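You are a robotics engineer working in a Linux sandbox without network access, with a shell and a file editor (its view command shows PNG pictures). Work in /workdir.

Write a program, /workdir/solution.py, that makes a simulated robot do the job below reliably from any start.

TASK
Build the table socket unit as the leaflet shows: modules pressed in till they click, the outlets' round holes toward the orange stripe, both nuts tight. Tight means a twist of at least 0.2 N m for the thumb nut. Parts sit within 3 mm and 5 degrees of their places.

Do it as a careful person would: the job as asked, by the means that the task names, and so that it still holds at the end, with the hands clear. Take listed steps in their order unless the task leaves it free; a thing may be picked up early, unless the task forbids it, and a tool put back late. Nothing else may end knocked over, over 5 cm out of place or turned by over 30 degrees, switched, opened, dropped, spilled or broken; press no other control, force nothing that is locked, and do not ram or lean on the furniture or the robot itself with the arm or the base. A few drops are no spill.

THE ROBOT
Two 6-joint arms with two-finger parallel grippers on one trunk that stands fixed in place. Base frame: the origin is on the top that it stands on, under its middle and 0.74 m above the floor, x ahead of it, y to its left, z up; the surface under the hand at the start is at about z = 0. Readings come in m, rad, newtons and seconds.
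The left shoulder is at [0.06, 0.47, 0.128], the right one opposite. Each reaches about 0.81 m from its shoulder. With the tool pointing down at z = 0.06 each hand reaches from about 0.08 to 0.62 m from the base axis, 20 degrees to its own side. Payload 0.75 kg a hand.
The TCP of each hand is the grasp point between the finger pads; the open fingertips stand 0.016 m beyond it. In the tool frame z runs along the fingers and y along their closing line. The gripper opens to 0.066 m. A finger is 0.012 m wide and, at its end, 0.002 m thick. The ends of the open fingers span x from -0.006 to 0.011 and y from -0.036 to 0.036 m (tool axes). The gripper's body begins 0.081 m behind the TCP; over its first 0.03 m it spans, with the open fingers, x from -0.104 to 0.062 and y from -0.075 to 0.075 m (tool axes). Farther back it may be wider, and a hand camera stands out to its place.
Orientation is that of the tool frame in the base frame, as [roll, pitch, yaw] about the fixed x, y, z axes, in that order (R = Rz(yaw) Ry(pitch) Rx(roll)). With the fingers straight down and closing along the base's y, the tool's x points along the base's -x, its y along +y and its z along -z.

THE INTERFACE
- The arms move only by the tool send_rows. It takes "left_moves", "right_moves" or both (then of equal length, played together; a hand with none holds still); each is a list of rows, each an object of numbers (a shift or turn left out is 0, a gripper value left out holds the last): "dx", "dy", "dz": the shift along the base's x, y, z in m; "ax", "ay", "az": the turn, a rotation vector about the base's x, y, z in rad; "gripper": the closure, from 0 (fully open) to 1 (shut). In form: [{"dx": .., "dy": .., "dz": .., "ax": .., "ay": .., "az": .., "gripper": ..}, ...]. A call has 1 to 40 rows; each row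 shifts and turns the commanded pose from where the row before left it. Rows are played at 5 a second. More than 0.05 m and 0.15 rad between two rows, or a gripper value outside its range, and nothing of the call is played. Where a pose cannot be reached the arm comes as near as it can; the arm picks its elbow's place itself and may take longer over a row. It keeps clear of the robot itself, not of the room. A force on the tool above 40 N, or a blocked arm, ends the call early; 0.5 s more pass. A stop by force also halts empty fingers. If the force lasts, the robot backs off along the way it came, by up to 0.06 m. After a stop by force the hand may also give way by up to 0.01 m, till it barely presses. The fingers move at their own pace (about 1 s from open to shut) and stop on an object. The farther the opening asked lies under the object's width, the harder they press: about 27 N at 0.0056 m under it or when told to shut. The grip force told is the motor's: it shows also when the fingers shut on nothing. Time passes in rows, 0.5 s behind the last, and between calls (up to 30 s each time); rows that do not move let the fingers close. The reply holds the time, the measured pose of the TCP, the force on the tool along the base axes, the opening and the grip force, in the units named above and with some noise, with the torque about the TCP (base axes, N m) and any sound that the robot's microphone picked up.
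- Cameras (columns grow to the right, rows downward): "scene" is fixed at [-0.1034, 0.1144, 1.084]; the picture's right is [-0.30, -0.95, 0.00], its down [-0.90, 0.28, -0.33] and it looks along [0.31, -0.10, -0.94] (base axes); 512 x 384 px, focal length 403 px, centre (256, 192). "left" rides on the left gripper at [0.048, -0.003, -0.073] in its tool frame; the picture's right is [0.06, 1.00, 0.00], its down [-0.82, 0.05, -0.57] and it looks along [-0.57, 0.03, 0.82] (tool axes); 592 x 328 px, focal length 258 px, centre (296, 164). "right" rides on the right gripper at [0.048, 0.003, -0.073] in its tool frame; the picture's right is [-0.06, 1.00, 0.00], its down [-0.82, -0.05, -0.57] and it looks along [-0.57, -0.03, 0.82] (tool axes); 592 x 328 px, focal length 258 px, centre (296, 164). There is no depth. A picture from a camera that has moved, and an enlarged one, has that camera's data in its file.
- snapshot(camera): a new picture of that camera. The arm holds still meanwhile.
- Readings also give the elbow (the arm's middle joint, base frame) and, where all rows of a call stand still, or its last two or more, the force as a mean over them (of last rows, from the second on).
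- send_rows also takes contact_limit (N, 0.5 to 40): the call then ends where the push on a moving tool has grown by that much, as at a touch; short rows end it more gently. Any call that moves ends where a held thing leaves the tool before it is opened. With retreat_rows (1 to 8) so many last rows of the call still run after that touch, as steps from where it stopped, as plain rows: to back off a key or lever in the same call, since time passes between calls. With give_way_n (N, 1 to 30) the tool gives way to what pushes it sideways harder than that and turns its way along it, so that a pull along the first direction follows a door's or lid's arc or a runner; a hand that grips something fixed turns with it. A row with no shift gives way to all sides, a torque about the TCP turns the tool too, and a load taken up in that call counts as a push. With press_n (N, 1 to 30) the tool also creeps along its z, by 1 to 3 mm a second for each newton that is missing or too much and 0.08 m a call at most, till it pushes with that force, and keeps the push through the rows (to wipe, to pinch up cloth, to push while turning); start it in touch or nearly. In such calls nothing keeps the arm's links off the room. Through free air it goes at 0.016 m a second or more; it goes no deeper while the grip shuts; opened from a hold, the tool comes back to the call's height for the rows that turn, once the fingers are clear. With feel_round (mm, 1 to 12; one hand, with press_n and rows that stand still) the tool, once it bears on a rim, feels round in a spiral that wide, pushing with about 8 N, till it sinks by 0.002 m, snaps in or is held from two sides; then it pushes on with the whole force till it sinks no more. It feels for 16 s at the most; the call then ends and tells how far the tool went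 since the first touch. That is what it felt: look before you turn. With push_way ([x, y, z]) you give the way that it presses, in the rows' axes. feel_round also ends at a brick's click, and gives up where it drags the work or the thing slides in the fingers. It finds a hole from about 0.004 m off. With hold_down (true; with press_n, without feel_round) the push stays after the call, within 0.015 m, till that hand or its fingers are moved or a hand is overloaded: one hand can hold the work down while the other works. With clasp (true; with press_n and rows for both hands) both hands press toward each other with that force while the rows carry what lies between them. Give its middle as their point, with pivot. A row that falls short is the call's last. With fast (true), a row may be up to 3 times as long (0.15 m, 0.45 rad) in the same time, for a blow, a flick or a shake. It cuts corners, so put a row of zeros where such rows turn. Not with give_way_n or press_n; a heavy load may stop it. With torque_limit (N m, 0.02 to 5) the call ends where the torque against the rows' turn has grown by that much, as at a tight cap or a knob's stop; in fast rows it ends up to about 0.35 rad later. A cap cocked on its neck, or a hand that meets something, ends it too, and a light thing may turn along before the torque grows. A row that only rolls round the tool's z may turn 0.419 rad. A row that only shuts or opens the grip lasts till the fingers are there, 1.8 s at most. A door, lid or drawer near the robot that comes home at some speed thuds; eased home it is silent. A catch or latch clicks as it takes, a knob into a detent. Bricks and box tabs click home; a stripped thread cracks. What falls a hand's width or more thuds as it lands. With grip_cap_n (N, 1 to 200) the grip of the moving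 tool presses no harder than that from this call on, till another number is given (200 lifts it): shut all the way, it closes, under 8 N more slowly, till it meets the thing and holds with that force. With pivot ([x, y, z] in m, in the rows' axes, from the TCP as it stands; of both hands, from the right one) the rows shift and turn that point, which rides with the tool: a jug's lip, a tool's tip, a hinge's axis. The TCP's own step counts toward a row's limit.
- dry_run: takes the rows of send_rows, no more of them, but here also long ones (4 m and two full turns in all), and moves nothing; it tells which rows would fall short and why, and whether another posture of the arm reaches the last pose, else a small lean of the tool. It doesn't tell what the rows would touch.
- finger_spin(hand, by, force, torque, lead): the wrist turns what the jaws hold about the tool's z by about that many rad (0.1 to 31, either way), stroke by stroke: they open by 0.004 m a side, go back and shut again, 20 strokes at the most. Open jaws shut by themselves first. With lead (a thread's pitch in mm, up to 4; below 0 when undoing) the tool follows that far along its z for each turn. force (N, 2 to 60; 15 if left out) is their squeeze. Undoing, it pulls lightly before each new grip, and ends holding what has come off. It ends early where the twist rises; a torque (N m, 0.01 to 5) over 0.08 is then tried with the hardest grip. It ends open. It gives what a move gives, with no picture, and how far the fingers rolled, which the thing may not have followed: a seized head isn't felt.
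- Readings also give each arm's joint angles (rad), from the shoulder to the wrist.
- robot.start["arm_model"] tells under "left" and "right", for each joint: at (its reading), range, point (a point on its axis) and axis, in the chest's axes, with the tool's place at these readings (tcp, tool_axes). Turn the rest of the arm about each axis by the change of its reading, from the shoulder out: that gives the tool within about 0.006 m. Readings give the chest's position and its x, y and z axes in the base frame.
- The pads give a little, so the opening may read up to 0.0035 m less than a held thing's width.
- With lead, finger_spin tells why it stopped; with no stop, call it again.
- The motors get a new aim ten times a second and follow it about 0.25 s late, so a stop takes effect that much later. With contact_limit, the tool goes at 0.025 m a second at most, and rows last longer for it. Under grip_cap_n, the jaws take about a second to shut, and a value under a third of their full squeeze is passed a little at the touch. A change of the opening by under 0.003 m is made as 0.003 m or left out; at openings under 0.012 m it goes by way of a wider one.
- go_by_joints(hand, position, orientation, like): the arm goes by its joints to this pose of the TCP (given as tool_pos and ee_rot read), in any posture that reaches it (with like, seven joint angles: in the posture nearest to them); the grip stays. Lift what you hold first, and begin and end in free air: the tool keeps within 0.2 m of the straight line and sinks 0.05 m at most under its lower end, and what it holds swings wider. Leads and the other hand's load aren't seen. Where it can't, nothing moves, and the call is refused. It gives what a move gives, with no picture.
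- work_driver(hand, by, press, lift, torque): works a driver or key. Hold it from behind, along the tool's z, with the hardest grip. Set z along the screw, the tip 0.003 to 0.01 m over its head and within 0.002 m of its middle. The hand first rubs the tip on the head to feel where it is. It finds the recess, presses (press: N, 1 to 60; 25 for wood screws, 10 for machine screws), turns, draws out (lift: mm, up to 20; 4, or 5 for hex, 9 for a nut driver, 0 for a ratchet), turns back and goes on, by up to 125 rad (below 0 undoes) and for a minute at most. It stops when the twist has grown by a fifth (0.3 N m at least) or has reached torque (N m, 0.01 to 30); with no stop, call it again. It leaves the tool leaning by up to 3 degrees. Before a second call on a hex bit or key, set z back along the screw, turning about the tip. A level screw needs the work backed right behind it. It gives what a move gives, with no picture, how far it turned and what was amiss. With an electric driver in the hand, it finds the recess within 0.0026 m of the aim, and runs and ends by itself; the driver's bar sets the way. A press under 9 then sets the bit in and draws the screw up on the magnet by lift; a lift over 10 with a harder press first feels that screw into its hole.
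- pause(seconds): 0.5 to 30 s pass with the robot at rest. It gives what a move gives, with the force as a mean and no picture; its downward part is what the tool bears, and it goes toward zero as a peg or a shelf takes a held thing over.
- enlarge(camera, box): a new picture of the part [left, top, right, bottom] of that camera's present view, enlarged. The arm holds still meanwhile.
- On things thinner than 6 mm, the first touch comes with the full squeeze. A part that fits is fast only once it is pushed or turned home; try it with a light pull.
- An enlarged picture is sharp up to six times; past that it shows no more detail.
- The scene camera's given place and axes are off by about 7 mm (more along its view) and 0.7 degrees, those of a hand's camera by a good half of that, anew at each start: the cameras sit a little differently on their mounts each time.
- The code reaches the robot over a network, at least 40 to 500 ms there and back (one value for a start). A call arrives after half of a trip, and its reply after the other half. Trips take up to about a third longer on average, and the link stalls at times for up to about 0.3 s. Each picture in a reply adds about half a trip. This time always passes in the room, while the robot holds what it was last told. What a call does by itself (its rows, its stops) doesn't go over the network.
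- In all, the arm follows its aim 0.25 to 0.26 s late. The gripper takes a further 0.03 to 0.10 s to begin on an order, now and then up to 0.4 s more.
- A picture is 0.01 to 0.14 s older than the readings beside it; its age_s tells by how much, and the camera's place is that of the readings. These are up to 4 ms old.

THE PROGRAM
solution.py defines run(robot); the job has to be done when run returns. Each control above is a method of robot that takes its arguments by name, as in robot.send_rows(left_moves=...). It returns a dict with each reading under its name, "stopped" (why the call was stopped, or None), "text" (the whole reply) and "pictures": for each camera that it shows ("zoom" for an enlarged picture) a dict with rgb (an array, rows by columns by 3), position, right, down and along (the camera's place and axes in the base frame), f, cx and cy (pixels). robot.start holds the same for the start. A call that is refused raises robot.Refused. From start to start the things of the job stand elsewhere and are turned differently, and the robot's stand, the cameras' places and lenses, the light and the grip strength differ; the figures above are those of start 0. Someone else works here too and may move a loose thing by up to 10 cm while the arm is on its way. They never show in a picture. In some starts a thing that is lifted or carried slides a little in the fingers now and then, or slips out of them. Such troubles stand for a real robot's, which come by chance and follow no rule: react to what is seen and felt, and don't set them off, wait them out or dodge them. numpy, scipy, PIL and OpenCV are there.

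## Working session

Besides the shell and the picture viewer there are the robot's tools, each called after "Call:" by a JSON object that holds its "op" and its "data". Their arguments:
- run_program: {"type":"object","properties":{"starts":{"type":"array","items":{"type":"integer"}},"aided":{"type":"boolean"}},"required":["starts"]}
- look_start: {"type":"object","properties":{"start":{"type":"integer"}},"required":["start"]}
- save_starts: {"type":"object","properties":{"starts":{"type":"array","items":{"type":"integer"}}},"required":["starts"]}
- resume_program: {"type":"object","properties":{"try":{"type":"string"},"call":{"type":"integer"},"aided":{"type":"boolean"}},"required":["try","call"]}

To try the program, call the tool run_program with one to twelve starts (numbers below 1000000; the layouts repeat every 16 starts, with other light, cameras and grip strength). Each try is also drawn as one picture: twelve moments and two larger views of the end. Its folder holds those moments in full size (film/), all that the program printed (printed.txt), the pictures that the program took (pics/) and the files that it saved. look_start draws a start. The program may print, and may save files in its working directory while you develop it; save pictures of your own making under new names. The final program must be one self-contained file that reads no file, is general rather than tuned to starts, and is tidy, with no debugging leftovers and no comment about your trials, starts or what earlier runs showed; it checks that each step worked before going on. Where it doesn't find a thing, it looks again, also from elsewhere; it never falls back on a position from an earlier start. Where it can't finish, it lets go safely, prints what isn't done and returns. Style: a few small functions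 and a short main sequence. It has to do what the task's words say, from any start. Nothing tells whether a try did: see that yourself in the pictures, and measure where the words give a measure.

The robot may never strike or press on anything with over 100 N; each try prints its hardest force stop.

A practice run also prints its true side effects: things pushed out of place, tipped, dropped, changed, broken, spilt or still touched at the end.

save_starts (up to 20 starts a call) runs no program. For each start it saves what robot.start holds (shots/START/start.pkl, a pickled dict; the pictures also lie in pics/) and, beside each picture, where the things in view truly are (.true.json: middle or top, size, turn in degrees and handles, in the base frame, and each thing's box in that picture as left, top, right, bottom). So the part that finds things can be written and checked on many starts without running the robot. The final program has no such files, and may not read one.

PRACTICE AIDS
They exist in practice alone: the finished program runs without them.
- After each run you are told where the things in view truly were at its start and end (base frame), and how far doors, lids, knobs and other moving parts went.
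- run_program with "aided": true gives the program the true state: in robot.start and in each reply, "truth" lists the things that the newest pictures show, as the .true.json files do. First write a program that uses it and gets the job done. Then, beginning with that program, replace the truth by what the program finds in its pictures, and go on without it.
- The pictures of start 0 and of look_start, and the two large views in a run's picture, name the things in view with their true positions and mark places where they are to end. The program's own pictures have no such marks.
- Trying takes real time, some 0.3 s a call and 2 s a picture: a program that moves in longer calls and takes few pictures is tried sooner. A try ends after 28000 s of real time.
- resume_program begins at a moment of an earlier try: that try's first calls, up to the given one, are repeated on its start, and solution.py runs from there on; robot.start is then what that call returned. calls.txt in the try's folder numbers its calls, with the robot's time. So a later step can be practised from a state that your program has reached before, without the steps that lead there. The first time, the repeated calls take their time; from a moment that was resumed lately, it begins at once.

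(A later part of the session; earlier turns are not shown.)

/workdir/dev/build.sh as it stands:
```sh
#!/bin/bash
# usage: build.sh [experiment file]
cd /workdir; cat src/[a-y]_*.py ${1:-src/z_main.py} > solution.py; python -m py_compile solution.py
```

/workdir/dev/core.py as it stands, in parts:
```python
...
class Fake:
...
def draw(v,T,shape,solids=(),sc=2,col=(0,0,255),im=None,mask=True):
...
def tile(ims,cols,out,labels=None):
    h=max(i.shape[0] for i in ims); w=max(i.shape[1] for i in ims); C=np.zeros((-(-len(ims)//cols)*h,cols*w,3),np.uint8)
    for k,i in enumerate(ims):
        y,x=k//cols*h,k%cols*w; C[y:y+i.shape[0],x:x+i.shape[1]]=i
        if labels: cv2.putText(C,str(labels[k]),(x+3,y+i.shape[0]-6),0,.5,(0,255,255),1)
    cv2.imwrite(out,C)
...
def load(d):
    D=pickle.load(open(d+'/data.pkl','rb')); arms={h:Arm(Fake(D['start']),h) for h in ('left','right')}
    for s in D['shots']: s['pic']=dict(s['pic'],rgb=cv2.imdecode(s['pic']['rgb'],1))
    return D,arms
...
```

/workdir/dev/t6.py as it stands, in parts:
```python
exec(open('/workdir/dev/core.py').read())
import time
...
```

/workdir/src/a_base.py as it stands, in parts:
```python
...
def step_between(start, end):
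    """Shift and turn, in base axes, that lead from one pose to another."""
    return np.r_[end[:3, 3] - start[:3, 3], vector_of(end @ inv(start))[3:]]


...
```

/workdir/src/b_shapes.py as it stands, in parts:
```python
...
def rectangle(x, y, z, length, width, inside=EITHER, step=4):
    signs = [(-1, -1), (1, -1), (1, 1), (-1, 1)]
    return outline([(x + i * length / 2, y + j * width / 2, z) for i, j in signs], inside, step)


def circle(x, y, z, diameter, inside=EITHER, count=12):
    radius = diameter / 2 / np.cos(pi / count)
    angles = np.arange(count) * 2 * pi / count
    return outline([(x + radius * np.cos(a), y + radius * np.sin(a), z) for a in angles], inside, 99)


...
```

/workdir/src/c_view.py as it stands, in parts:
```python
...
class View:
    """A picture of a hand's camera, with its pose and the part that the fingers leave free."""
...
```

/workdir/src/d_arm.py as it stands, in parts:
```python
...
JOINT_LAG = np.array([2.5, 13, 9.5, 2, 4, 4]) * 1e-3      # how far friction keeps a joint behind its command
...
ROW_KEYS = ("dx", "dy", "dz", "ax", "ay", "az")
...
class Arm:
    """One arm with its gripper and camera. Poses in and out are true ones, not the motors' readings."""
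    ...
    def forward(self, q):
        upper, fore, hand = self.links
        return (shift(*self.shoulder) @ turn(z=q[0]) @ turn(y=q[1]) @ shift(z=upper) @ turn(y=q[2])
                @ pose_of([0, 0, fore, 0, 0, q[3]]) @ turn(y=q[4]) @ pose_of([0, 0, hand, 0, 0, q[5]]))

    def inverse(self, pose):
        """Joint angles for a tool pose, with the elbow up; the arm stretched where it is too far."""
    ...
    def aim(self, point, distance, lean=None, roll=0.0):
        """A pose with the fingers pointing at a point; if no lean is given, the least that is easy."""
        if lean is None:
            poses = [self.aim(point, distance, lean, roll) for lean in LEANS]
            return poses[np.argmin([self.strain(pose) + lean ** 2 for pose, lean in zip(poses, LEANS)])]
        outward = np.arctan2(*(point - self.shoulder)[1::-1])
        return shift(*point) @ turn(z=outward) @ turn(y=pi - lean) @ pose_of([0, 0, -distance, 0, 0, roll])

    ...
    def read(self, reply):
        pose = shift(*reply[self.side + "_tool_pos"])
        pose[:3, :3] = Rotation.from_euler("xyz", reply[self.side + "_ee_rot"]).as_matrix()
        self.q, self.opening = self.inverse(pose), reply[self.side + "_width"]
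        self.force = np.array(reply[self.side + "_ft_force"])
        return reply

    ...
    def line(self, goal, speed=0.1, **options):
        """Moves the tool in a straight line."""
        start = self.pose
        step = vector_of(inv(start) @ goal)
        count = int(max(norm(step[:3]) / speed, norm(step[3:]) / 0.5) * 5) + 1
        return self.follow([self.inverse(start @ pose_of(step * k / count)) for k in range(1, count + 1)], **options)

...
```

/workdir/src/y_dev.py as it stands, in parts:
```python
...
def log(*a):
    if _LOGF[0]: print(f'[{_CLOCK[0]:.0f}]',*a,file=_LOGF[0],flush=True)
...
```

View /workdir/runs/012_start1/film.png

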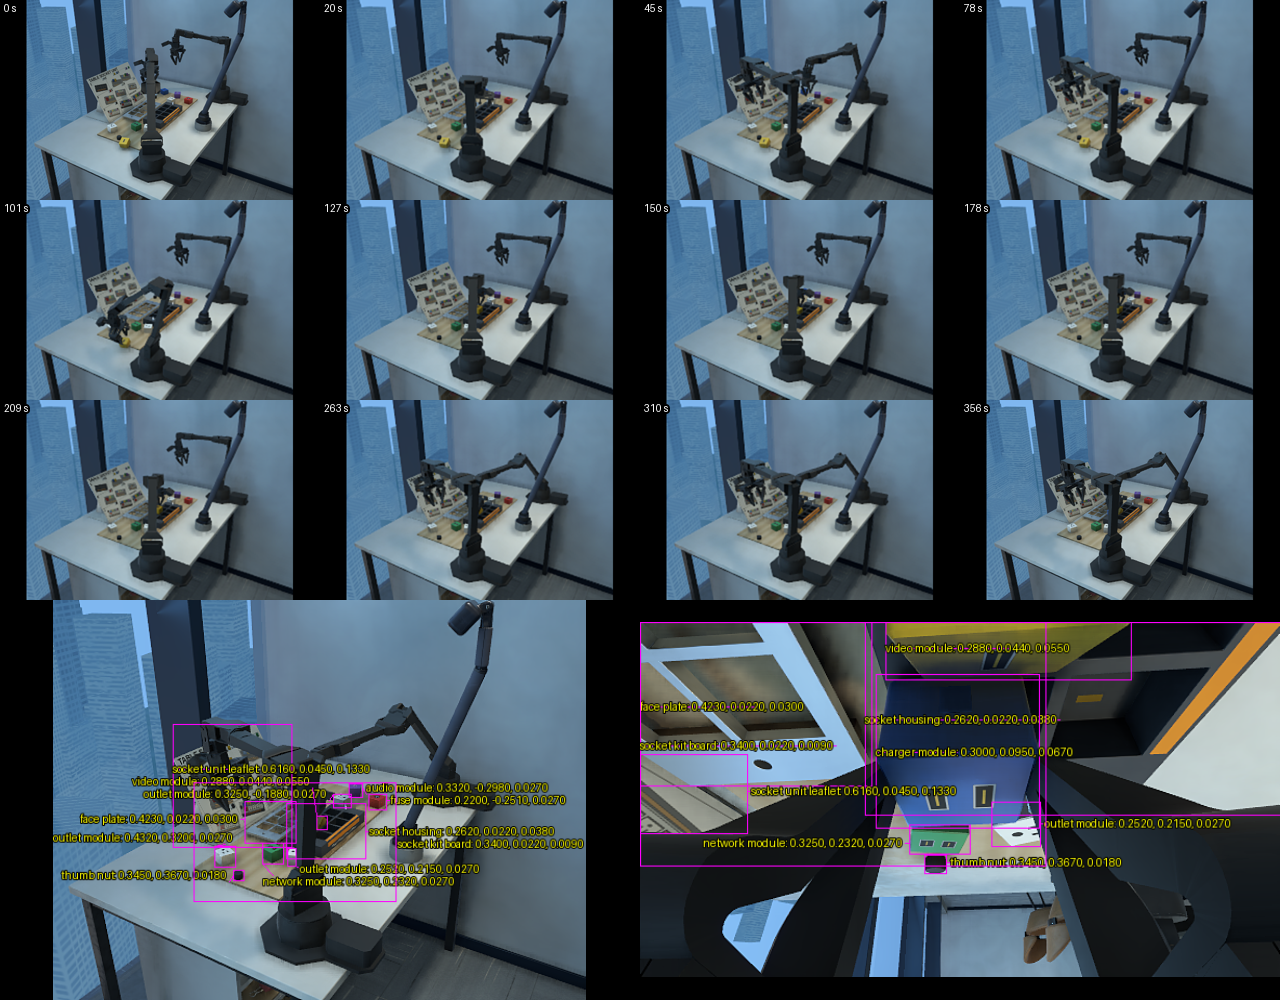

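```bash
cd /workdir; cat > dev/e_hyst.py <<'EOF'
def run(robot):
    import pickle
    rng=np.random.default_rng(1)
    arms=[Arm(robot,s) for s in ('left','right')]
    cmd={a.side:a.forward(a.q) for a in arms}; D=[]
    def go(targets,n,rest,tag):
        rows={}
        n=max(n,*[int(max(norm(step_between(cmd[a.side],a.forward(t))[:3])/.03,norm(step_between(cmd[a.side],a.forward(t))[3:])/.1))+1 for a,t in zip(arms,targets)])
        for a,t in zip(arms,targets):
            q0=a.inverse(cmd[a.side]); R=[]
            for k in range(1,n+1):
                T=a.forward(q0+(t-q0)*k/n); R.append(dict(zip(ROW_KEYS,step_between(cmd[a.side],T).tolist()))); cmd[a.side]=T
            rows[a.side+'_moves']=R+[{}]*rest
        r=robot.send_rows(**rows)
        for a,t in zip(arms,targets):
            a.read(r); D.append(dict(side=a.side,tag=tag,n=n,rest=rest,cmd=t,q=a.q,F=np.r_[r[a.side+'_ft_force'],r[a.side+'_wrist_torque']],t=r['clock'],stopped=r['stopped']))
    for p,(rad,lean) in enumerate(((.32,0),(.47,.05),(.60,.45))):
        base=[a.inverse(a.aim(a.shoulder*[1,1,0]+[rad*np.cos(.65),-a.outward*rad*np.sin(.65)*(1 if rad<.55 else .55),.16]+np.array([0 if rad<.55 else -.03,0,0]),0,lean,0)) for a in arms]
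        if p==2: base=[a.inverse(a.aim(np.array([.42,.2*a.outward,.30]),0,.3,0)) for a in arms]; base[0]=arms[0].inverse(arms[0].aim(np.array([.30,-.05,.16]),0,.4,0)); base[1]=arms[1].inverse(arms[1].aim(np.array([.3,-.42,.2]),0,0,0))
        go(base,10,2,('base',p)); cur=[b.copy() for b in base]; sgn=[np.ones(6),np.ones(6)]
        for k in range(60):
            for i in range(2):
                flip=rng.random(6)<np.where((cur[i]-base[i])*sgn[i]>.03,.9,.3); sgn[i]=np.where(flip,-sgn[i],sgn[i])
                size=np.exp(rng.uniform(np.log(1e-3),np.log(.02),6))
                cur[i]=cur[i]+sgn[i]*(size+flip*2*JOINT_LAG*rng.uniform(.5,1.1,6))
            go(cur,int(rng.choice([1,2,4])),int(rng.choice([1,2,3])),('move',p))
            if k%10==9: go(cur,1,8,('wait',p))
    pickle.dump(D,open('hyst.pkl','wb'))
EOF
dev/build.sh dev/e_hyst.py
```

```text
(no output)
```

Call:
{"op": "run_program", "data": {"starts": [1,8,33], "aided": true}}

```text
start 1: the program ran to its end; ended at 308 s after 201 calls; force stops 0; side effects: none; picture: runs/013_start1/film.png
truly, at the start (base frame, m): socket housing middle [0.262, 0.022, 0.038], turned -90.0 degrees; face plate middle [0.423, 0.022, 0.03], turned -90.0 degrees; fuse module middle [0.22, -0.251, 0.027], turned -9.0 degrees; outlet module middle [0.252, 0.215, 0.027], turned 115.0 degrees; outlet module middle [0.325, -0.188, 0.027], turned -98.0 degrees; outlet module middle [0.432, 0.32, 0.027], turned 67.0 degrees; charger module middle [0.449, -0.305, 0.027], turned 69.0 degrees; video module middle [0.278, 0.401, 0.025], turned -75.0 degrees; network module middle [0.325, 0.232, 0.027], turned -104.0 degrees; audio module middle [0.332, -0.298, 0.027], turned 113.0 degrees; thumb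 nut middle [0.345, 0.367, 0.018], turned 105.0 degrees; thumb nut middle [0.468, -0.201, 0.018], turned 53.0 degrees; socket kit board middle [0.34, 0.022, 0.009], turned -90.0 degrees; socket unit leaflet middle [0.616, 0.045, 0.133], turned -89.0 degrees
truly, at the end (base frame, m): socket housing middle [0.262, 0.022, 0.038], turned -90.0 degrees; face plate middle [0.423, 0.022, 0.03], turned -90.0 degrees; fuse module middle [0.22, -0.251, 0.027], turned -9.0 degrees; outlet module middle [0.252, 0.215, 0.027], turned 115.0 degrees; outlet module middle [0.325, -0.188, 0.027], turned -98.0 degrees; outlet module middle [0.432, 0.32, 0.027], turned 67.0 degrees; charger module middle [0.449, -0.305, 0.027], turned 69.0 degrees; video module middle [0.278, 0.401, 0.025], turned -75.0 degrees; network module middle [0.325, 0.232, 0.027], turned -104.0 degrees; audio module middle [0.332, -0.298, 0.027], turned 113.0 degrees; thumb nut middle [0.345, 0.367, 0.018], turned 105.0 degrees; thumb nut middle [0.468, -0.201, 0.018], turned 53.0 degrees; socket kit board middle [0.34, 0.022, 0.009], turned -90.0 degrees; socket unit leaflet middle [0.616, 0.045, 0.133], turned -89.0 degrees

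start 8: the program ran to its end; ended at 323 s after 201 calls; force stops 0; side effects: none; picture: runs/013_start8/film.png
truly, at the start (base frame, m): socket housing middle [0.262, 0.022, 0.038], turned -90.0 degrees; face plate middle [0.423, 0.022, 0.03], turned -90.0 degrees; fuse module middle [0.191, -0.176, 0.027], turned -95.0 degrees; outlet module middle [0.176, 0.239, 0.024], turned 16.0 degrees; outlet module middle [0.319, -0.174, 0.027], turned 23.0 degrees; outlet module middle [0.284, 0.405, 0.024], turned 114.0 degrees; charger module middle [0.472, -0.206, 0.027], turned -111.0 degrees; video module middle [0.178, 0.363, 0.024], turned -10.0 degrees; network module middle [0.325, 0.232, 0.027], turned -104.0 degrees; audio module middle [0.197, -0.363, 0.024], turned 66.0 degrees; thumb nut middle [0.411, 0.291, 0.018], turned -90.0 degrees; thumb nut middle [0.415, -0.307, 0.018], turned 109.0 degrees; socket kit board middle [0.34, 0.022, 0.009], turned -90.0 degrees; socket unit leaflet middle [0.615, 0.022, 0.133], turned -90.0 degrees
truly, at the end (base frame, m): socket housing middle [0.262, 0.022, 0.038], turned -90.0 degrees; face plate middle [0.423, 0.022, 0.03], turned -90.0 degrees; fuse module middle [0.191, -0.176, 0.027], turned -95.0 degrees; outlet module middle [0.176, 0.239, 0.024], turned 16.0 degrees; outlet module middle [0.319, -0.174, 0.027], turned 23.0 degrees; outlet module middle [0.284, 0.405, 0.024], turned 114.0 degrees; charger module middle [0.472, -0.206, 0.027], turned -111.0 degrees; video module middle [0.178, 0.363, 0.024], turned -10.0 degrees; network module middle [0.325, 0.232, 0.027], turned -104.0 degrees; audio module middle [0.197, -0.363, 0.024], turned 66.0 degrees; thumb nut middle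 [0.411, 0.291, 0.018], turned -90.0 degrees; thumb nut middle [0.415, -0.307, 0.018], turned 109.0 degrees; socket kit board middle [0.34, 0.022, 0.009], turned -90.0 degrees; socket unit leaflet middle [0.615, 0.022, 0.133], turned -90.0 degrees

start 33: the program ran to its end; ended at 312 s after 201 calls; force stops 0; side effects: none; picture: runs/013_start33/film.png
truly, at the start (base frame, m): socket housing middle [0.262, 0.022, 0.038], turned -90.0 degrees; face plate middle [0.423, 0.022, 0.03], turned -90.0 degrees; fuse module middle [0.22, -0.251, 0.027], turned -9.0 degrees; outlet module middle [0.252, 0.215, 0.027], turned 115.0 degrees; outlet module middle [0.325, -0.188, 0.027], turned -98.0 degrees; outlet module middle [0.432, 0.32, 0.027], turned 67.0 degrees; charger module middle [0.449, -0.305, 0.027], turned 69.0 degrees; video module middle [0.278, 0.401, 0.025], turned -75.0 degrees; network module middle [0.325, 0.232, 0.027], turned -104.0 degrees; audio module middle [0.332, -0.298, 0.027], turned 113.0 degrees; thumb nut middle [0.345, 0.367, 0.018], turned 105.0 degrees; thumb nut middle [0.468, -0.201, 0.018], turned 53.0 degrees; socket kit board middle [0.34, 0.022, 0.009], turned -90.0 degrees; socket unit leaflet middle [0.616, 0.045, 0.133], turned -89.0 degrees
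truly, at the end (base frame, m): socket housing middle [0.262, 0.022, 0.038], turned -90.0 degrees; face plate middle [0.423, 0.022, 0.03], turned -90.0 degrees; fuse module middle [0.22, -0.251, 0.027], turned -9.0 degrees; outlet module middle [0.252, 0.215, 0.027], turned 115.0 degrees; outlet module middle [0.325, -0.188, 0.027], turned -98.0 degrees; outlet module middle [0.432, 0.32, 0.027], turned 67.0 degrees; charger module middle [0.449, -0.305, 0.027], turned 69.0 degrees; video module middle [0.278, 0.401, 0.025], turned -75.0 degrees; network module middle [0.325, 0.232, 0.027], turned -104.0 degrees; audio module middle [0.332, -0.298, 0.027], turned 113.0 degrees; thumb nut middle [0.345, 0.367, 0.018], turned 105.0 degrees; thumb nut middle [0.468, -0.201, 0.018], turned 53.0 degrees; socket kit board middle [0.34, 0.022, 0.009], turned -90.0 degrees; socket unit leaflet middle [0.616, 0.045, 0.133], turned -89.0 degrees
```

```bash
cd /workdir; python -c "import matplotlib; print(matplotlib.__version__)"; cat > dev/t11.py <<'EOF'
exec(open('/workdir/dev/core.py').read())
# plot dq vs (cmd-q) for joints
def panel(xs,ys,cols,xr,yr,title,W=400,H=240):
    im=np.full((H,W,3),255,np.uint8)
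    f=lambda x,y:(int((x-xr[0])/(xr[1]-xr[0])*W),int(H-(y-yr[0])/(yr[1]-yr[0])*H))
    for g in np.arange(-40,41,5):
        cv2.line(im,f(g,yr[0]),f(g,yr[1]),(225,225,225) if g else (120,120,120)); cv2.line(im,f(xr[0],g),f(xr[1],g),(225,225,225) if g else (120,120,120))
    for x,y,c in zip(xs,ys,cols): cv2.circle(im,f(x,y),2,c,-1)
    cv2.putText(im,title,(4,14),0,.45,(0,0,0)); cv2.rectangle(im,(0,0),(W-1,H-1),(0,0,0)); return im
ims=[]
for j in (1,2,0,4):
  for st,side in ((1,'left'),(8,'left'),(33,'right')):
    D=[d for d in pickle.load(open(f'runs/013_start{st}/hyst.pkl','rb')) if d['side']==side]
    xs,ys,cs=[],[],[]
    for a,b in zip(D,D[1:]):
        if b['tag'][0]=='base': continue
        xs.append((b['q']-a['q'])[j]*1e3); ys.append((b['cmd']-b['q'])[j]*1e3); cs.append([(255,0,0),(0,160,0),(0,0,255)][b['tag'][1]])
    ims.append(panel(xs,ys,cs,(-35,35),(-30,30) if j in(1,2) else (-12,12),f'j{j} start{st} {side}: lag vs dq'))
tile(ims,3,'/tmp/a.png')
EOF
python dev/t11.py
```

```text
Traceback (most recent call last):
  File "<string>", line 1, in <module>
    import matplotlib; print(matplotlib.__version__)
    ^^^^^^^^^^^^^^^^^
ModuleNotFoundError: No module named 'matplotlib'
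```

View /tmp/a.png

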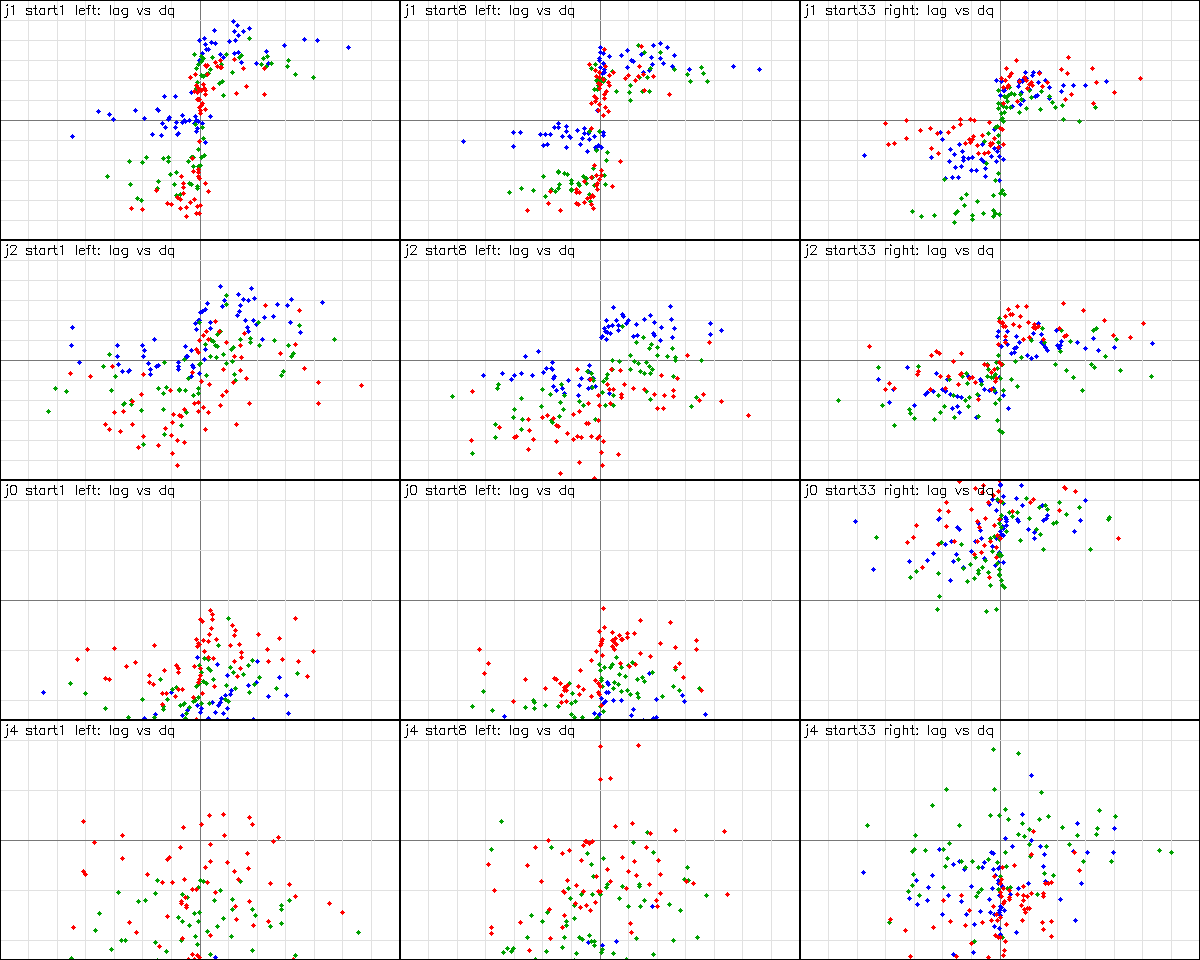

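```bash
cd /workdir; cat > dev/t12.py <<'EOF'
exec(open('/workdir/dev/core.py').read())
st0=pickle.load(open('shots/1/start.pkl','rb'))
arms={s:Arm(Fake(st0),s) for s in('left','right')}
D=[d for d in pickle.load(open(f'runs/013_start1/hyst.pkl','rb')) if d['side']=='left']
for a,b in list(zip(D,D[1:]))[68:102]:
    print(b['tag'][0],b['n'],b['rest'],'dc',np.round((b['cmd']-a['cmd'])*1e3).astype(int),'dq',np.round((b['q']-a['q'])*1e3).astype(int),'lag',np.round((b['cmd']-b['q'])*1e3).astype(int),b['F'])
EOF
python dev/t12.py
```

```text
move 2 2 dc [-23  -5  -2  -6  16 -10] dq [-23  -5  -6  -4  18  -9] lag [ -8  -9  -7  16 -12  -9] [ 0.7  -0.5  -1.4  -0.01 -0.05  0.02]
move 1 3 dc [-9 27 21 10 17  9] dq [-6  2 10  4 17  5] lag [-11  16   4  22 -12  -4] [ 1.1  -0.9   0.6  -0.02 -0.03  0.01]
move 1 3 dc [ -2   2 -18  -9  -9   3] dq [-4  4 -7 -1  0  2] lag [ -9  14  -7  14 -20  -3] [-4.2   3.8  -1.4   0.05  0.05  0.01]
move 1 2 dc [  9 -22  -8  -1 -14 -12] dq [  8   1  -6  -3 -22  -3] lag [ -7  -9  -8  16 -12 -11] [ 2.6  -1.4  -0.9   0.02  0.04  0.  ]
move 1 3 dc [  2  -4 -16  -1  14  13] dq [  1  -1 -13   0  10   7] lag [ -6 -12 -11  15  -8  -5] [ 0.5   0.1  -1.4  -0.05 -0.08  0.  ]
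move 2 1 dc [13 26 19  7  3 14] dq [19  0  6  0  0 17] lag [-12  15   3  22  -5  -8] [ 1.    0.2   1.1  -0.02 -0.05 -0.01]
move 4 3 dc [  1   3 -26   3  -9  11] dq [ -1   6 -16   5  -3   4] lag [-10  12  -8  19 -10  -2] [-3.7   2.5  -2.7  -0.04  0.02 -0.01]
move 4 2 dc [-10  13  -3  -5  -1 -12] dq [-8 11 -4 -5 -3  0] lag [-12  14  -7  20  -8 -14] [-1.8   1.2   0.    0.07  0.02 -0.01]
move 4 3 dc [ -2 -15  -3  -1  -3 -10] dq [-1  0 -1 -2  0 -7] lag [-13  -2  -9  20 -10 -16] [ 0.2  -0.2  -0.7   0.07  0.02 -0.03]
wait 1 8 dc [0 0 0 0 0 0] dq [ 0 -1  0  0 -1  0] lag [-13  -1  -8  20 -10 -16] [ 0.3   0.7  -0.3   0.06  0.04  0.  ]
move 1 1 dc [ -1 -10  21  -3  -4  22] dq [-3  0  7  1  0 12] lag [-12 -11   5  15 -14  -6] [ 4.5  -2.5   1.2   0.08  0.06 -0.02]
move 1 2 dc [-15  40   1   7  -3  -7] dq [-16  17   3   0  -6   0] lag [-11  11   3  22 -11 -13] [-0.6   0.9   0.   -0.06 -0.04 -0.02]
move 1 1 dc [10  2 10 16 -4 10] dq [ 9  2  9 14 -3  6] lag [ -9  12   4  24 -13  -9] [ 1.2  -1.2   1.1   0.01  0.1   0.03]
move 4 1 dc [ 5  4  4  4 -6 -7] dq [ 1 -1  6  7 -6 -4] lag [ -6  16   3  21 -13 -12] [1.   0.4  2.   0.03 0.09 0.02]
move 4 1 dc [-10 -26  11   5  11 -17] dq [ 0  0  9  3  6 -9] lag [-15  -9   5  23  -7 -21] [ 4.5  -2.5   0.4  -0.09 -0.05 -0.02]
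move 1 2 dc [ 16  40 -13   4   4  -2] dq [14 16  0  7  3 -4] lag [-13  15  -7  19  -6 -19] [-1.9   2.    0.7   0.02  0.1  -0.01]
move 1 1 dc [  4 -32  -7  -4   4  -1] dq [  2   0 -16   0   9  -1] lag [-10 -17   1  16 -11 -19] [-0.5  -0.4  -1.5  -0.04 -0.08  0.02]
move 1 3 dc [ 1 -6 24 -7 14  9] dq [-1 -7 17 -5  7 -1] lag [ -9 -15   9  14  -4  -9] [ 3.5  -2.7   0.4   0.01 -0.08 -0.01]
move 2 2 dc [ -8  -2 -27  -3 -11  12] dq [ -4  -2 -17  -6   0  15] lag [-13 -16  -2  17 -15 -12] [ 0.8  -0.3  -1.2  -0.01 -0.04  0.  ]
move 1 1 dc [ -9  -8  21   5 -13   1] dq [ -6  -7  10   0 -14  -1] lag [-16 -17   9  22 -14 -10] [ 3.9  -3.   -0.1   0.07  0.06 -0.02]
wait 1 8 dc [0 0 0 0 0 0] dq [0 0 0 0 1 2] lag [-16 -17   9  22 -15 -12] [ 4.4  -2.6   1.6   0.02  0.03 -0.04]
move 4 3 dc [ -1  -5 -28   9   7  11] dq [ -6  -3 -15  11   0   6] lag [-11 -19  -4  19  -8  -8] [ 2.3  -1.4  -2.   -0.01  0.   -0.04]
move 2 3 dc [ -9  44  22 -20  14 -10] dq [-10  12  13 -17  14  -3] lag [-10  13   5  15  -8 -14] [ 0.8  -0.4   2.    0.   -0.07 -0.03]
move 1 1 dc [  9 -44  16 -14  -9   8] dq [  3 -10   5 -13   1   0] lag [ -5 -20  16  14 -18  -6] [ 4.   -4.2   0.5   0.05 -0.03 -0.01]
move 1 2 dc [ 8 27 12 -5 13 -9] dq [ 5 -1 24 -4  3 -8] lag [-2  8  5 14 -9 -8] [ 2.   -0.9   1.9   0.03  0.04  0.01]
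move 1 1 dc [  4 -38  13  -2 -23  -2] dq [  9 -11   5  -7 -13   0] lag [ -7 -20  14  18 -18 -10] [ 4.9  -3.4   1.    0.03  0.04 -0.04]
move 1 2 dc [  1  -3 -15  -1  -3  -3] dq [ 2 -4  0  0 -4 -1] lag [ -7 -19  -1  17 -17 -12] [ 0.8  -0.3  -2.    0.08  0.05 -0.02]
move 1 1 dc [ 6 31 -6 17 -1 12] dq [ 5  3 -6 12 -4 11] lag [ -7   9  -1  23 -14 -11] [-3.9   1.9  -1.9  -0.05 -0.07 -0.03]
move 2 1 dc [-4  1 -2  5 18 -7] dq [-1  4 -3  7 12 -3] lag [-10   6   0  20  -9 -15] [-2.5   1.5  -1.2  -0.04 -0.04 -0.03]
move 2 1 dc [-19  17  19   6 -19  -7] dq [-20   7  16   7 -18 -12] lag [ -9  16   4  19  -9 -10] [-0.5  -0.4   1.4   0.02  0.09  0.  ]
move 1 3 dc [10 12  3  3 -8 -1] dq [ 9 12  2  0 -3  1] lag [ -8  16   5  22 -14 -13] [0.1  0.5  1.6  0.06 0.07 0.  ]
wait 1 8 dc [0 0 0 0 0 0] dq [ 0  1  1  2 -2  0] lag [ -8  15   4  20 -13 -13] [-0.5   0.1   1.6  -0.01  0.11  0.01]
move 4 1 dc [  3 -44   3   1  -7 -17] dq [  2 -12   2   1  -7 -16] lag [ -8 -16   5  21 -12 -14] [ 4.7  -3.9   0.5   0.03  0.04  0.01]
move 2 2 dc [ 18  -1 -20 -16 -12 -12] dq [ 17  -4  -2 -16 -14 -13] lag [ -7 -13 -13  21 -10 -12] [-0.1  -0.1  -1.1   0.05  0.05 -0.03]
```

```bash
cd /workdir; cat >> dev/core.py <<'EOF'
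def views(d):
    out={}
    with open(d+'/views.pkl','rb') as f:
        while True:
            try: s=pickle.load(f)
            except EOFError: break
            v=View(dict(rgb=cv2.imdecode(s['png'],1),f=s['f'],cx=296,cy=164),s['camera'],s['tool'],s['opening']); v.s=s; out[s['n']]=v
    return out
EOF
cat > dev/t13.py <<'EOF'
exec(open('/workdir/dev/core.py').read())
V=views('runs/012_start1'); print(list(V)[-75:])
ns=[143,145,160,163,174,187]
tile([draw(V[n],None,None,sc=1,mask=False) for n in ns],2,'/tmp/a.png',ns)
EOF
python dev/t13.py
```

```text
[99, 101, 103, 105, 107, 109, 114, 116, 118, 120, 122, 124, 126, 131, 133, 135, 137, 139, 141, 143, 145, 147, 149, 151, 153, 155, 160, 163, 174, 177, 179, 185, 187, 189, 191, 193, 195, 197, 202, 204, 206, 208, 210, 212, 214, 219, 221, 223, 225, 227, 229, 231, 236, 238, 240, 242, 244, 246, 248, 253, 255, 257, 259, 261, 263, 265, 270, 272, 274, 276, 278, 280, 282, 284, 286]
```

View /tmp/a.png

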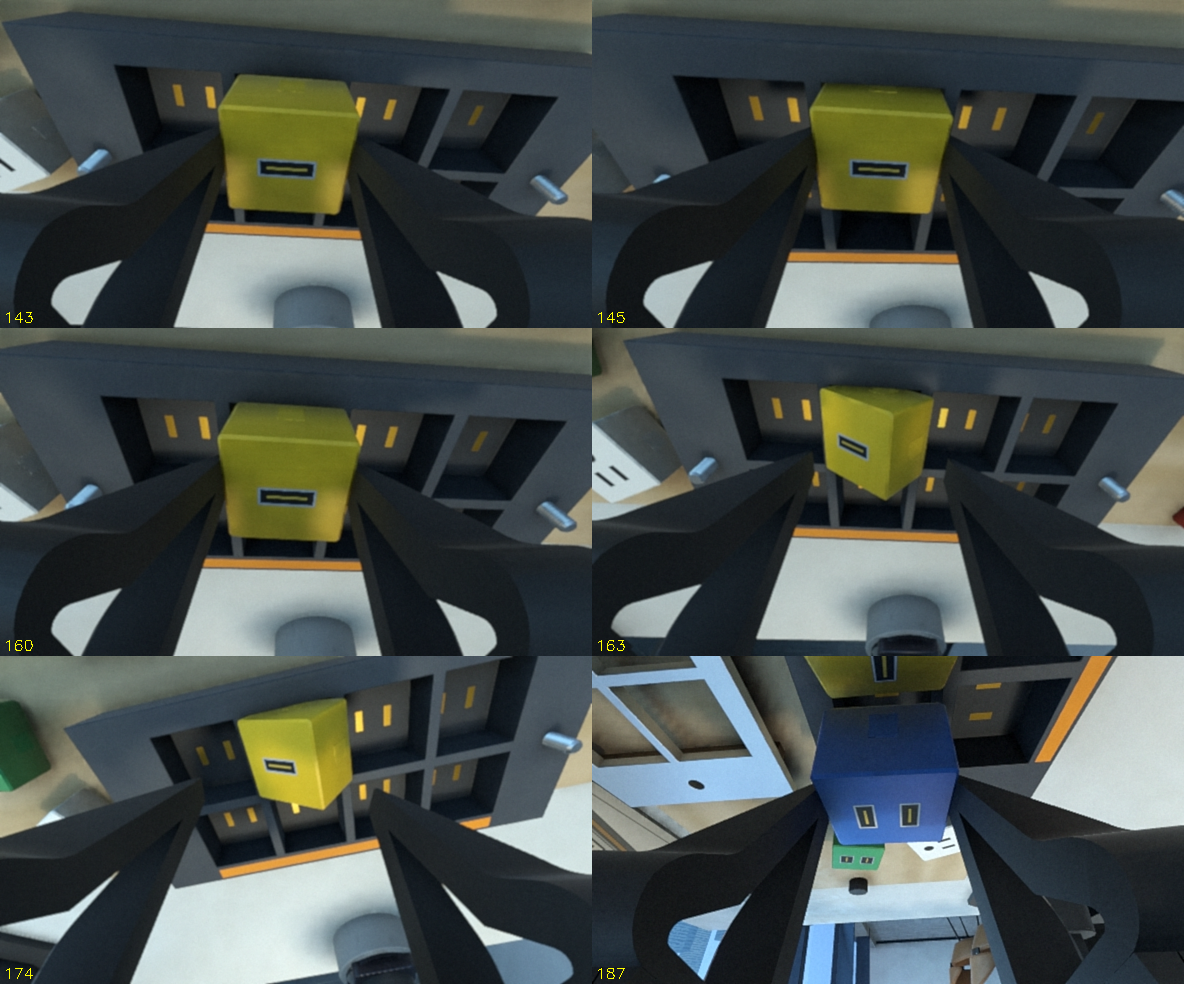

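```bash
cd /workdir; cat > dev/t12.py <<'EOF'
exec(open('/workdir/dev/core.py').read())
st0=pickle.load(open('shots/1/start.pkl','rb'))
arms={s:Arm(Fake(st0),s) for s in('left','right')}
for st in (1,8,33):
  for side in ('left','right'):
    D=[d for d in pickle.load(open(f'runs/013_start{st}/hyst.pkl','rb')) if d['side']==side]
    for p in range(3):
        P=[(a,b) for a,b in zip(D,D[1:]) if b['tag']==('move',p)]
        dq=np.array([b['q']-a['q'] for a,b in P])*1e3; lag=np.array([b['cmd']-b['q'] for a,b in P])*1e3; dc=np.array([b['cmd']-a['cmd'] for a,b in P])*1e3
        out=[];R=np.full(dq.shape,np.nan)
        for j in range(6):
            m=abs(dq[:,j])>2.5; X=np.c_[np.ones(m.sum()),np.sign(dq[m,j])]; c=np.linalg.lstsq(X,lag[m,j],rcond=None)[0]; r=lag[m,j]-X@c; R[m,j]=r
            x=R[:,j]; ok=~np.isnan(x[1:]+x[:-1]); ac=np.corrcoef(x[1:][ok],x[:-1][ok])[0,1]
            out.append(f'{c[0]:5.1f} h{c[1]:4.1f} s{r.std():3.1f} a{ac:4.1f}')
        print(st,side[0],p,' | '.join(out))
        if st==1 and side=='left':
            C=np.ma.corrcoef(np.ma.masked_invalid(np.c_[R,dc]).T)[:6]; print(np.round(C.filled(0),1))
EOF
python dev/t12.py
```

```text
1 l 0 -12.1 h 1.9 s2.3 a 0.0 |   9.5 h 9.5 s2.9 a 0.1 |   6.3 h 6.0 s3.3 a 0.2 |  18.2 h 2.0 s2.3 a 0.1 | -20.0 h 1.3 s3.3 a 0.3 | -15.2 h 1.5 s2.4 a 0.1
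[[ 1.  -0.2 -0.  -0.4  0.2  0.5  0.1 -0.1  0.  -0.3 -0.1 -0.1]
 [-0.2  1.  -0.4  0.2  0.   0.   0.   0.2  0.3  0.1 -0.2  0.2]
 [-0.  -0.4  1.  -0.1 -0.7 -0.  -0.  -0.2  0.1 -0.3 -0.1 -0.3]
 [-0.4  0.2 -0.1  1.   0.1 -0.3 -0.2  0.3  0.1  0.2 -0.2  0. ]
 [ 0.2  0.  -0.7  0.1  1.  -0.   0.   0.1  0.   0.2  0.2  0.1]
 [ 0.5  0.  -0.  -0.3 -0.   1.  -0.  -0.1  0.1 -0.1 -0.2  0.2]]
1 l 1  -9.4 h 1.4 s2.2 a 0.4 |  -0.4 h13.9 s3.4 a 0.3 |  -2.7 h 6.1 s5.1 a 0.5 |  18.5 h 2.3 s1.9 a 0.1 |  -9.2 h 1.2 s3.2 a 0.2 | -10.2 h 2.4 s3.2 a 0.3
[[ 1.  -0.1  0.2 -0.3 -0.   0.6 -0.  -0.2  0.1 -0.3  0.1 -0.2]
 [-0.1  1.  -0.9 -0.   0.5  0.1 -0.1  0.2  0.  -0.3  0.  -0.1]
 [ 0.2 -0.9  1.   0.1 -0.6 -0.  -0.  -0.3  0.2 -0.1 -0.1  0. ]
 [-0.3 -0.   0.1  1.  -0.2 -0.2  0.1  0.1  0.   0.3  0.  -0. ]
 [-0.   0.5 -0.6 -0.2  1.  -0.  -0.   0.3  0.1 -0.1  0.1 -0.1]
 [ 0.6  0.1 -0.  -0.2 -0.   1.  -0.2  0.   0.2 -0.1 -0.1  0. ]]
1 l 2  -6.3 h 1.2 s1.7 a-0.1 |  -3.6 h15.6 s2.8 a 0.1 |  -8.0 h 6.2 s7.0 a 0.3 |  23.1 h 2.1 s2.6 a 0.0 |  -4.7 h 0.3 s4.3 a-0.1 | -15.7 h 1.1 s3.8 a 0.2
[[ 1.  -0.1  0.1 -0.4  0.2  0.6  0.  -0.2  0.1 -0.4  0.2 -0.1]
 [-0.1  1.  -0.6  0.2  0.3 -0.   0.2  0.1 -0.1  0.2 -0.1  0.1]
 [ 0.1 -0.6  1.   0.1 -0.7  0.3 -0.  -0.3  0.3  0.1 -0.  -0.3]
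 [-0.4  0.2  0.1  1.  -0.2 -0.2  0.1 -0.   0.2  0.3 -0.1  0.3]
 [ 0.2  0.3 -0.7 -0.2  1.   0.  -0.1  0.4 -0.2 -0.   0.4  0.2]
 [ 0.6 -0.   0.3 -0.2  0.   1.  -0.1 -0.   0.  -0.5  0.1  0.4]]
1 r 0   5.1 h 1.9 s2.6 a 0.2 |   2.7 h 8.4 s2.3 a 0.2 |  -5.6 h 5.6 s3.1 a 0.2 |  -8.7 h 2.0 s3.0 a 0.6 |  -1.7 h 2.2 s2.9 a 0.1 |   5.6 h 0.6 s4.0 a 0.1
1 r 1   4.5 h 2.4 s2.0 a 0.3 |  -6.4 h13.3 s2.3 a 0.4 |  -7.0 h 5.4 s4.9 a 0.6 |  -9.9 h 2.4 s2.5 a 0.1 |   1.9 h 1.4 s4.8 a 0.1 |   4.1 h 1.4 s3.5 a 0.5
1 r 2   8.9 h 0.8 s3.1 a 0.1 |   4.5 h 6.8 s2.7 a 0.4 |   2.4 h 6.4 s2.6 a 0.4 |  -9.5 h 2.3 s2.1 a 0.1 |  -7.9 h 2.0 s2.1 a 0.2 |   8.8 h 1.2 s4.0 a 0.2
8 l 0 -13.2 h 1.5 s1.9 a 0.1 |   5.5 h 9.4 s1.9 a-0.1 |   2.2 h 6.3 s2.4 a 0.4 |  18.2 h 2.6 s1.8 a-0.1 | -16.1 h 1.4 s2.3 a 0.0 | -16.4 h 2.1 s2.5 a 0.0
8 l 1  -9.4 h 1.3 s1.2 a 0.2 |  -2.6 h13.4 s2.9 a 0.4 |  -6.6 h 5.6 s4.5 a 0.5 |  18.8 h 1.3 s2.1 a-0.4 |  -7.3 h 1.2 s3.7 a 0.2 | -11.7 h 2.4 s2.4 a 0.0
8 l 2  -6.7 h 1.8 s1.5 a 0.3 |  -5.3 h14.3 s5.1 a 0.1 | -12.7 h 4.4 s5.3 a-0.1 |  23.6 h 1.2 s2.7 a-0.0 |  -4.1 h 1.0 s3.8 a 0.0 | -15.9 h 1.6 s3.3 a 0.2
8 r 0   6.5 h 1.6 s1.6 a 0.1 |   0.7 h 9.3 s2.2 a 0.1 |  -3.8 h 6.8 s2.6 a 0.3 | -10.7 h 1.9 s2.1 a-0.1 |  -2.3 h 2.3 s2.7 a-0.0 |   7.6 h 1.1 s2.7 a 0.4
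8 r 1   5.4 h 2.2 s1.6 a 0.3 |  -7.7 h13.3 s2.2 a 0.1 |  -6.4 h 5.5 s3.5 a 0.1 | -11.2 h 2.2 s2.3 a-0.0 |   2.5 h 2.5 s3.4 a-0.2 |   4.6 h 1.7 s3.0 a 0.0
8 r 2   9.3 h 1.7 s2.1 a 0.2 |   3.7 h 6.9 s2.2 a 0.1 |   1.2 h 6.8 s2.3 a 0.4 | -10.8 h 1.9 s1.9 a 0.3 |  -6.6 h 3.0 s2.0 a 0.6 |   9.5 h 0.7 s3.4 a 0.3
33 l 0 -11.2 h 1.6 s2.2 a 0.4 |   6.8 h 9.6 s2.7 a 0.3 |   5.6 h 6.2 s2.7 a 0.1 |  18.4 h 3.3 s2.3 a 0.1 | -17.9 h 2.3 s2.6 a 0.2 | -14.5 h 1.5 s3.3 a 0.1
33 l 1  -8.2 h 1.9 s1.7 a 0.2 |  -1.7 h13.3 s4.3 a 0.2 |  -2.8 h 4.8 s5.8 a 0.6 |  18.3 h 1.6 s2.0 a 0.2 |  -8.8 h 0.0 s3.6 a 0.3 |  -9.5 h 1.7 s2.1 a-0.2
33 l 2  -6.5 h 1.4 s1.9 a 0.3 |  -4.5 h14.5 s2.6 a 0.5 |  -8.4 h 4.9 s4.2 a 0.1 |  23.8 h 1.7 s2.8 a 0.1 |  -4.7 h 0.8 s3.8 a-0.2 | -15.6 h 2.7 s3.6 a 0.2
33 r 0   7.3 h 1.9 s2.1 a 0.2 |  -0.6 h 9.2 s2.5 a 0.3 |  -2.1 h 6.0 s2.5 a 0.1 | -10.4 h 2.2 s2.5 a 0.0 |  -3.7 h 1.6 s3.2 a-0.3 |   9.2 h 1.8 s3.4 a 0.4
33 r 1   5.5 h 2.4 s1.6 a-0.1 |  -8.5 h12.5 s3.8 a-0.5 |  -4.3 h 5.3 s4.5 a 0.2 | -10.9 h 2.2 s2.4 a 0.1 |  -1.1 h 1.4 s3.1 a 0.1 |   5.8 h 1.4 s2.4 a 0.2
33 r 2  10.3 h 2.7 s2.7 a-0.0 |   2.7 h 6.7 s2.8 a 0.3 |   2.6 h 6.0 s3.2 a 0.5 | -10.5 h 1.9 s2.1 a 0.3 |  -7.5 h 1.9 s2.5 a 0.3 |  10.1 h 1.0 s3.8 a 0.3
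```

```bash
cd /workdir; cat > dev/e_hyst2.py <<'EOF'
def run(robot):
    import pickle
    arms=[Arm(robot,s) for s in ('left','right')]
    cmd={a.side:a.forward(a.q) for a in arms}; D=[]
    def go(targets,n,rest,tag):
        rows={}
        n=max(n,*[int(max(norm(step_between(cmd[a.side],a.forward(t))[:3])/.03,norm(step_between(cmd[a.side],a.forward(t))[3:])/.1))+1 for a,t in zip(arms,targets)])
        for a,t in zip(arms,targets):
            q0=a.inverse(cmd[a.side]); R=[]
            for k in range(1,n+1):
                T=a.forward(q0+(t-q0)*k/n); R.append(dict(zip(ROW_KEYS,step_between(cmd[a.side],T).tolist()))); cmd[a.side]=T
            rows[a.side+'_moves']=R+[{}]*rest
        r=robot.send_rows(**rows)
        for a,t in zip(arms,targets):
            a.read(r); D.append(dict(side=a.side,tag=tag,n=n,rest=rest,cmd=t,q=a.q,F=np.r_[r[a.side+'_ft_force'],r[a.side+'_wrist_torque']],t=r['clock'],stopped=r['stopped']))
    base=[a.inverse(a.aim(np.array([.38,.25*a.outward,.25]),0,0,0)) for a in arms]
    d=np.array([1,.6,-1,1,1,1.])
    for size,n,count in ((.001,1,20),(.002,1,20),(.004,1,16),(.008,1,14),(.016,1,12),(.004,4,16),(.008,8,14),(.016,16,12),(.016,4,12)):
        go([b-d*.13 for b in base],6,1,('base',0)); cur=[b-d*.08 for b in base]; go(cur,4,2,('start',size,n))
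        for k in range(count):
            cur=[c+d*size for c in cur]; go(cur,n,2,('move',size,n))
    pickle.dump(D,open('hyst.pkl','wb'))
EOF
dev/build.sh dev/e_hyst2.py
cat > dev/t14.py <<'EOF'
exec(open('/workdir/dev/core.py').read())
st0=pickle.load(open('shots/1/start.pkl','rb'))
arms={s:Arm(Fake(st0),s) for s in('left','right')}
for d in sys.argv[1:]:
  for side in ('left','right'):
    a=arms[side]; D=[x for x in pickle.load(open(d+'/hyst.pkl','rb')) if x['side']==side]
    for tag in dict.fromkeys(x['tag'] for x in D if x['tag'][0]=='move'):
        P=[x for x in D if x['tag']==tag]
        e=np.array([step_between(a.forward(x['cmd']),a.forward(x['q'])) for x in P])*1e3
        step=norm(step_between(a.forward(P[0]['cmd']),a.forward(P[1]['cmd']))[:3])*1e3
        print(side,tag[1:],f'step {step:.1f}mm','diff std',np.diff(e,axis=0).std(0))
EOF
```

```text
(no output)
```

Call:
{"op": "run_program", "data": {"starts": [1], "aided": true}}

```text
start 1: the program ran to its end; ended at 268 s after 154 calls; force stops 0; side effects: none; picture: runs/014_start1/film.png
truly, at the start (base frame, m): socket housing middle [0.262, 0.022, 0.038], turned -90.0 degrees; face plate middle [0.423, 0.022, 0.03], turned -90.0 degrees; fuse module middle [0.22, -0.251, 0.027], turned -9.0 degrees; outlet module middle [0.252, 0.215, 0.027], turned 115.0 degrees; outlet module middle [0.325, -0.188, 0.027], turned -98.0 degrees; outlet module middle [0.432, 0.32, 0.027], turned 67.0 degrees; charger module middle [0.449, -0.305, 0.027], turned 69.0 degrees; video module middle [0.278, 0.401, 0.025], turned -75.0 degrees; network module middle [0.325, 0.232, 0.027], turned -104.0 degrees; audio module middle [0.332, -0.298, 0.027], turned 113.0 degrees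; thumb nut middle [0.345, 0.367, 0.018], turned 105.0 degrees; thumb nut middle [0.468, -0.201, 0.018], turned 53.0 degrees; socket kit board middle [0.34, 0.022, 0.009], turned -90.0 degrees; socket unit leaflet middle [0.616, 0.045, 0.133], turned -89.0 degrees
truly, at the end (base frame, m): socket housing middle [0.262, 0.022, 0.038], turned -90.0 degrees; face plate middle [0.423, 0.022, 0.03], turned -90.0 degrees; fuse module middle [0.22, -0.251, 0.027], turned -9.0 degrees; outlet module middle [0.252, 0.215, 0.027], turned 115.0 degrees; outlet module middle [0.325, -0.188, 0.027], turned -98.0 degrees; outlet module middle [0.432, 0.32, 0.027], turned 67.0 degrees; charger module middle [0.449, -0.305, 0.027], turned 69.0 degrees; video module middle [0.278, 0.401, 0.025], turned -75.0 degrees; network module middle [0.325, 0.232, 0.027], turned -104.0 degrees; audio module middle [0.332, -0.298, 0.027], turned 113.0 degrees; thumb nut middle [0.345, 0.367, 0.018], turned 105.0 degrees; thumb nut middle [0.468, -0.201, 0.018], turned 53.0 degrees; socket kit board middle [0.34, 0.022, 0.009], turned -90.0 degrees; socket unit leaflet middle [0.616, 0.045, 0.133], turned -89.0 degrees
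```

```bash
cd /workdir; python dev/t14.py runs/014_start1
```

```text
left (0.001, 1) step 0.6mm diff std [0.41 0.55 0.33 2.85 1.95 1.28]
left (0.002, 1) step 1.2mm diff std [0.51 0.43 0.36 2.96 2.54 1.75]
left (0.004, 1) step 2.4mm diff std [0.63 0.62 0.53 3.56 3.12 1.95]
left (0.008, 1) step 4.7mm diff std [0.64 0.63 0.79 3.17 3.38 2.28]
left (0.016, 1) step 9.5mm diff std [0.94 0.51 0.87 2.47 2.6  1.22]
left (0.004, 4) step 2.4mm diff std [0.64 0.63 0.52 3.75 3.46 2.36]
left (0.008, 8) step 4.7mm diff std [0.76 0.59 0.48 3.48 3.07 2.1 ]
left (0.016, 16) step 9.5mm diff std [0.71 0.7  0.55 3.28 2.33 3.54]
left (0.016, 4) step 9.5mm diff std [0.51 0.43 0.58 2.58 4.   2.66]
right (0.001, 1) step 0.6mm diff std [0.43 0.48 0.42 1.69 2.61 0.64]
right (0.002, 1) step 1.2mm diff std [0.54 0.66 0.3  1.77 3.69 0.64]
right (0.004, 1) step 2.4mm diff std [0.75 0.86 0.25 1.89 3.92 2.16]
right (0.008, 1) step 4.7mm diff std [0.86 0.68 0.67 3.03 3.35 1.01]
right (0.016, 1) step 9.5mm diff std [0.52 0.57 0.65 2.36 3.93 2.6 ]
right (0.004, 4) step 2.4mm diff std [0.64 0.84 0.56 2.23 3.78 1.26]
right (0.008, 8) step 4.7mm diff std [0.43 0.56 0.54 2.08 3.38 2.65]
right (0.016, 16) step 9.5mm diff std [0.63 0.62 0.91 2.73 3.09 4.  ]
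right (0.016, 4) step 9.5mm diff std [0.61 0.44 0.59 3.02 2.78 1.2 ]
```

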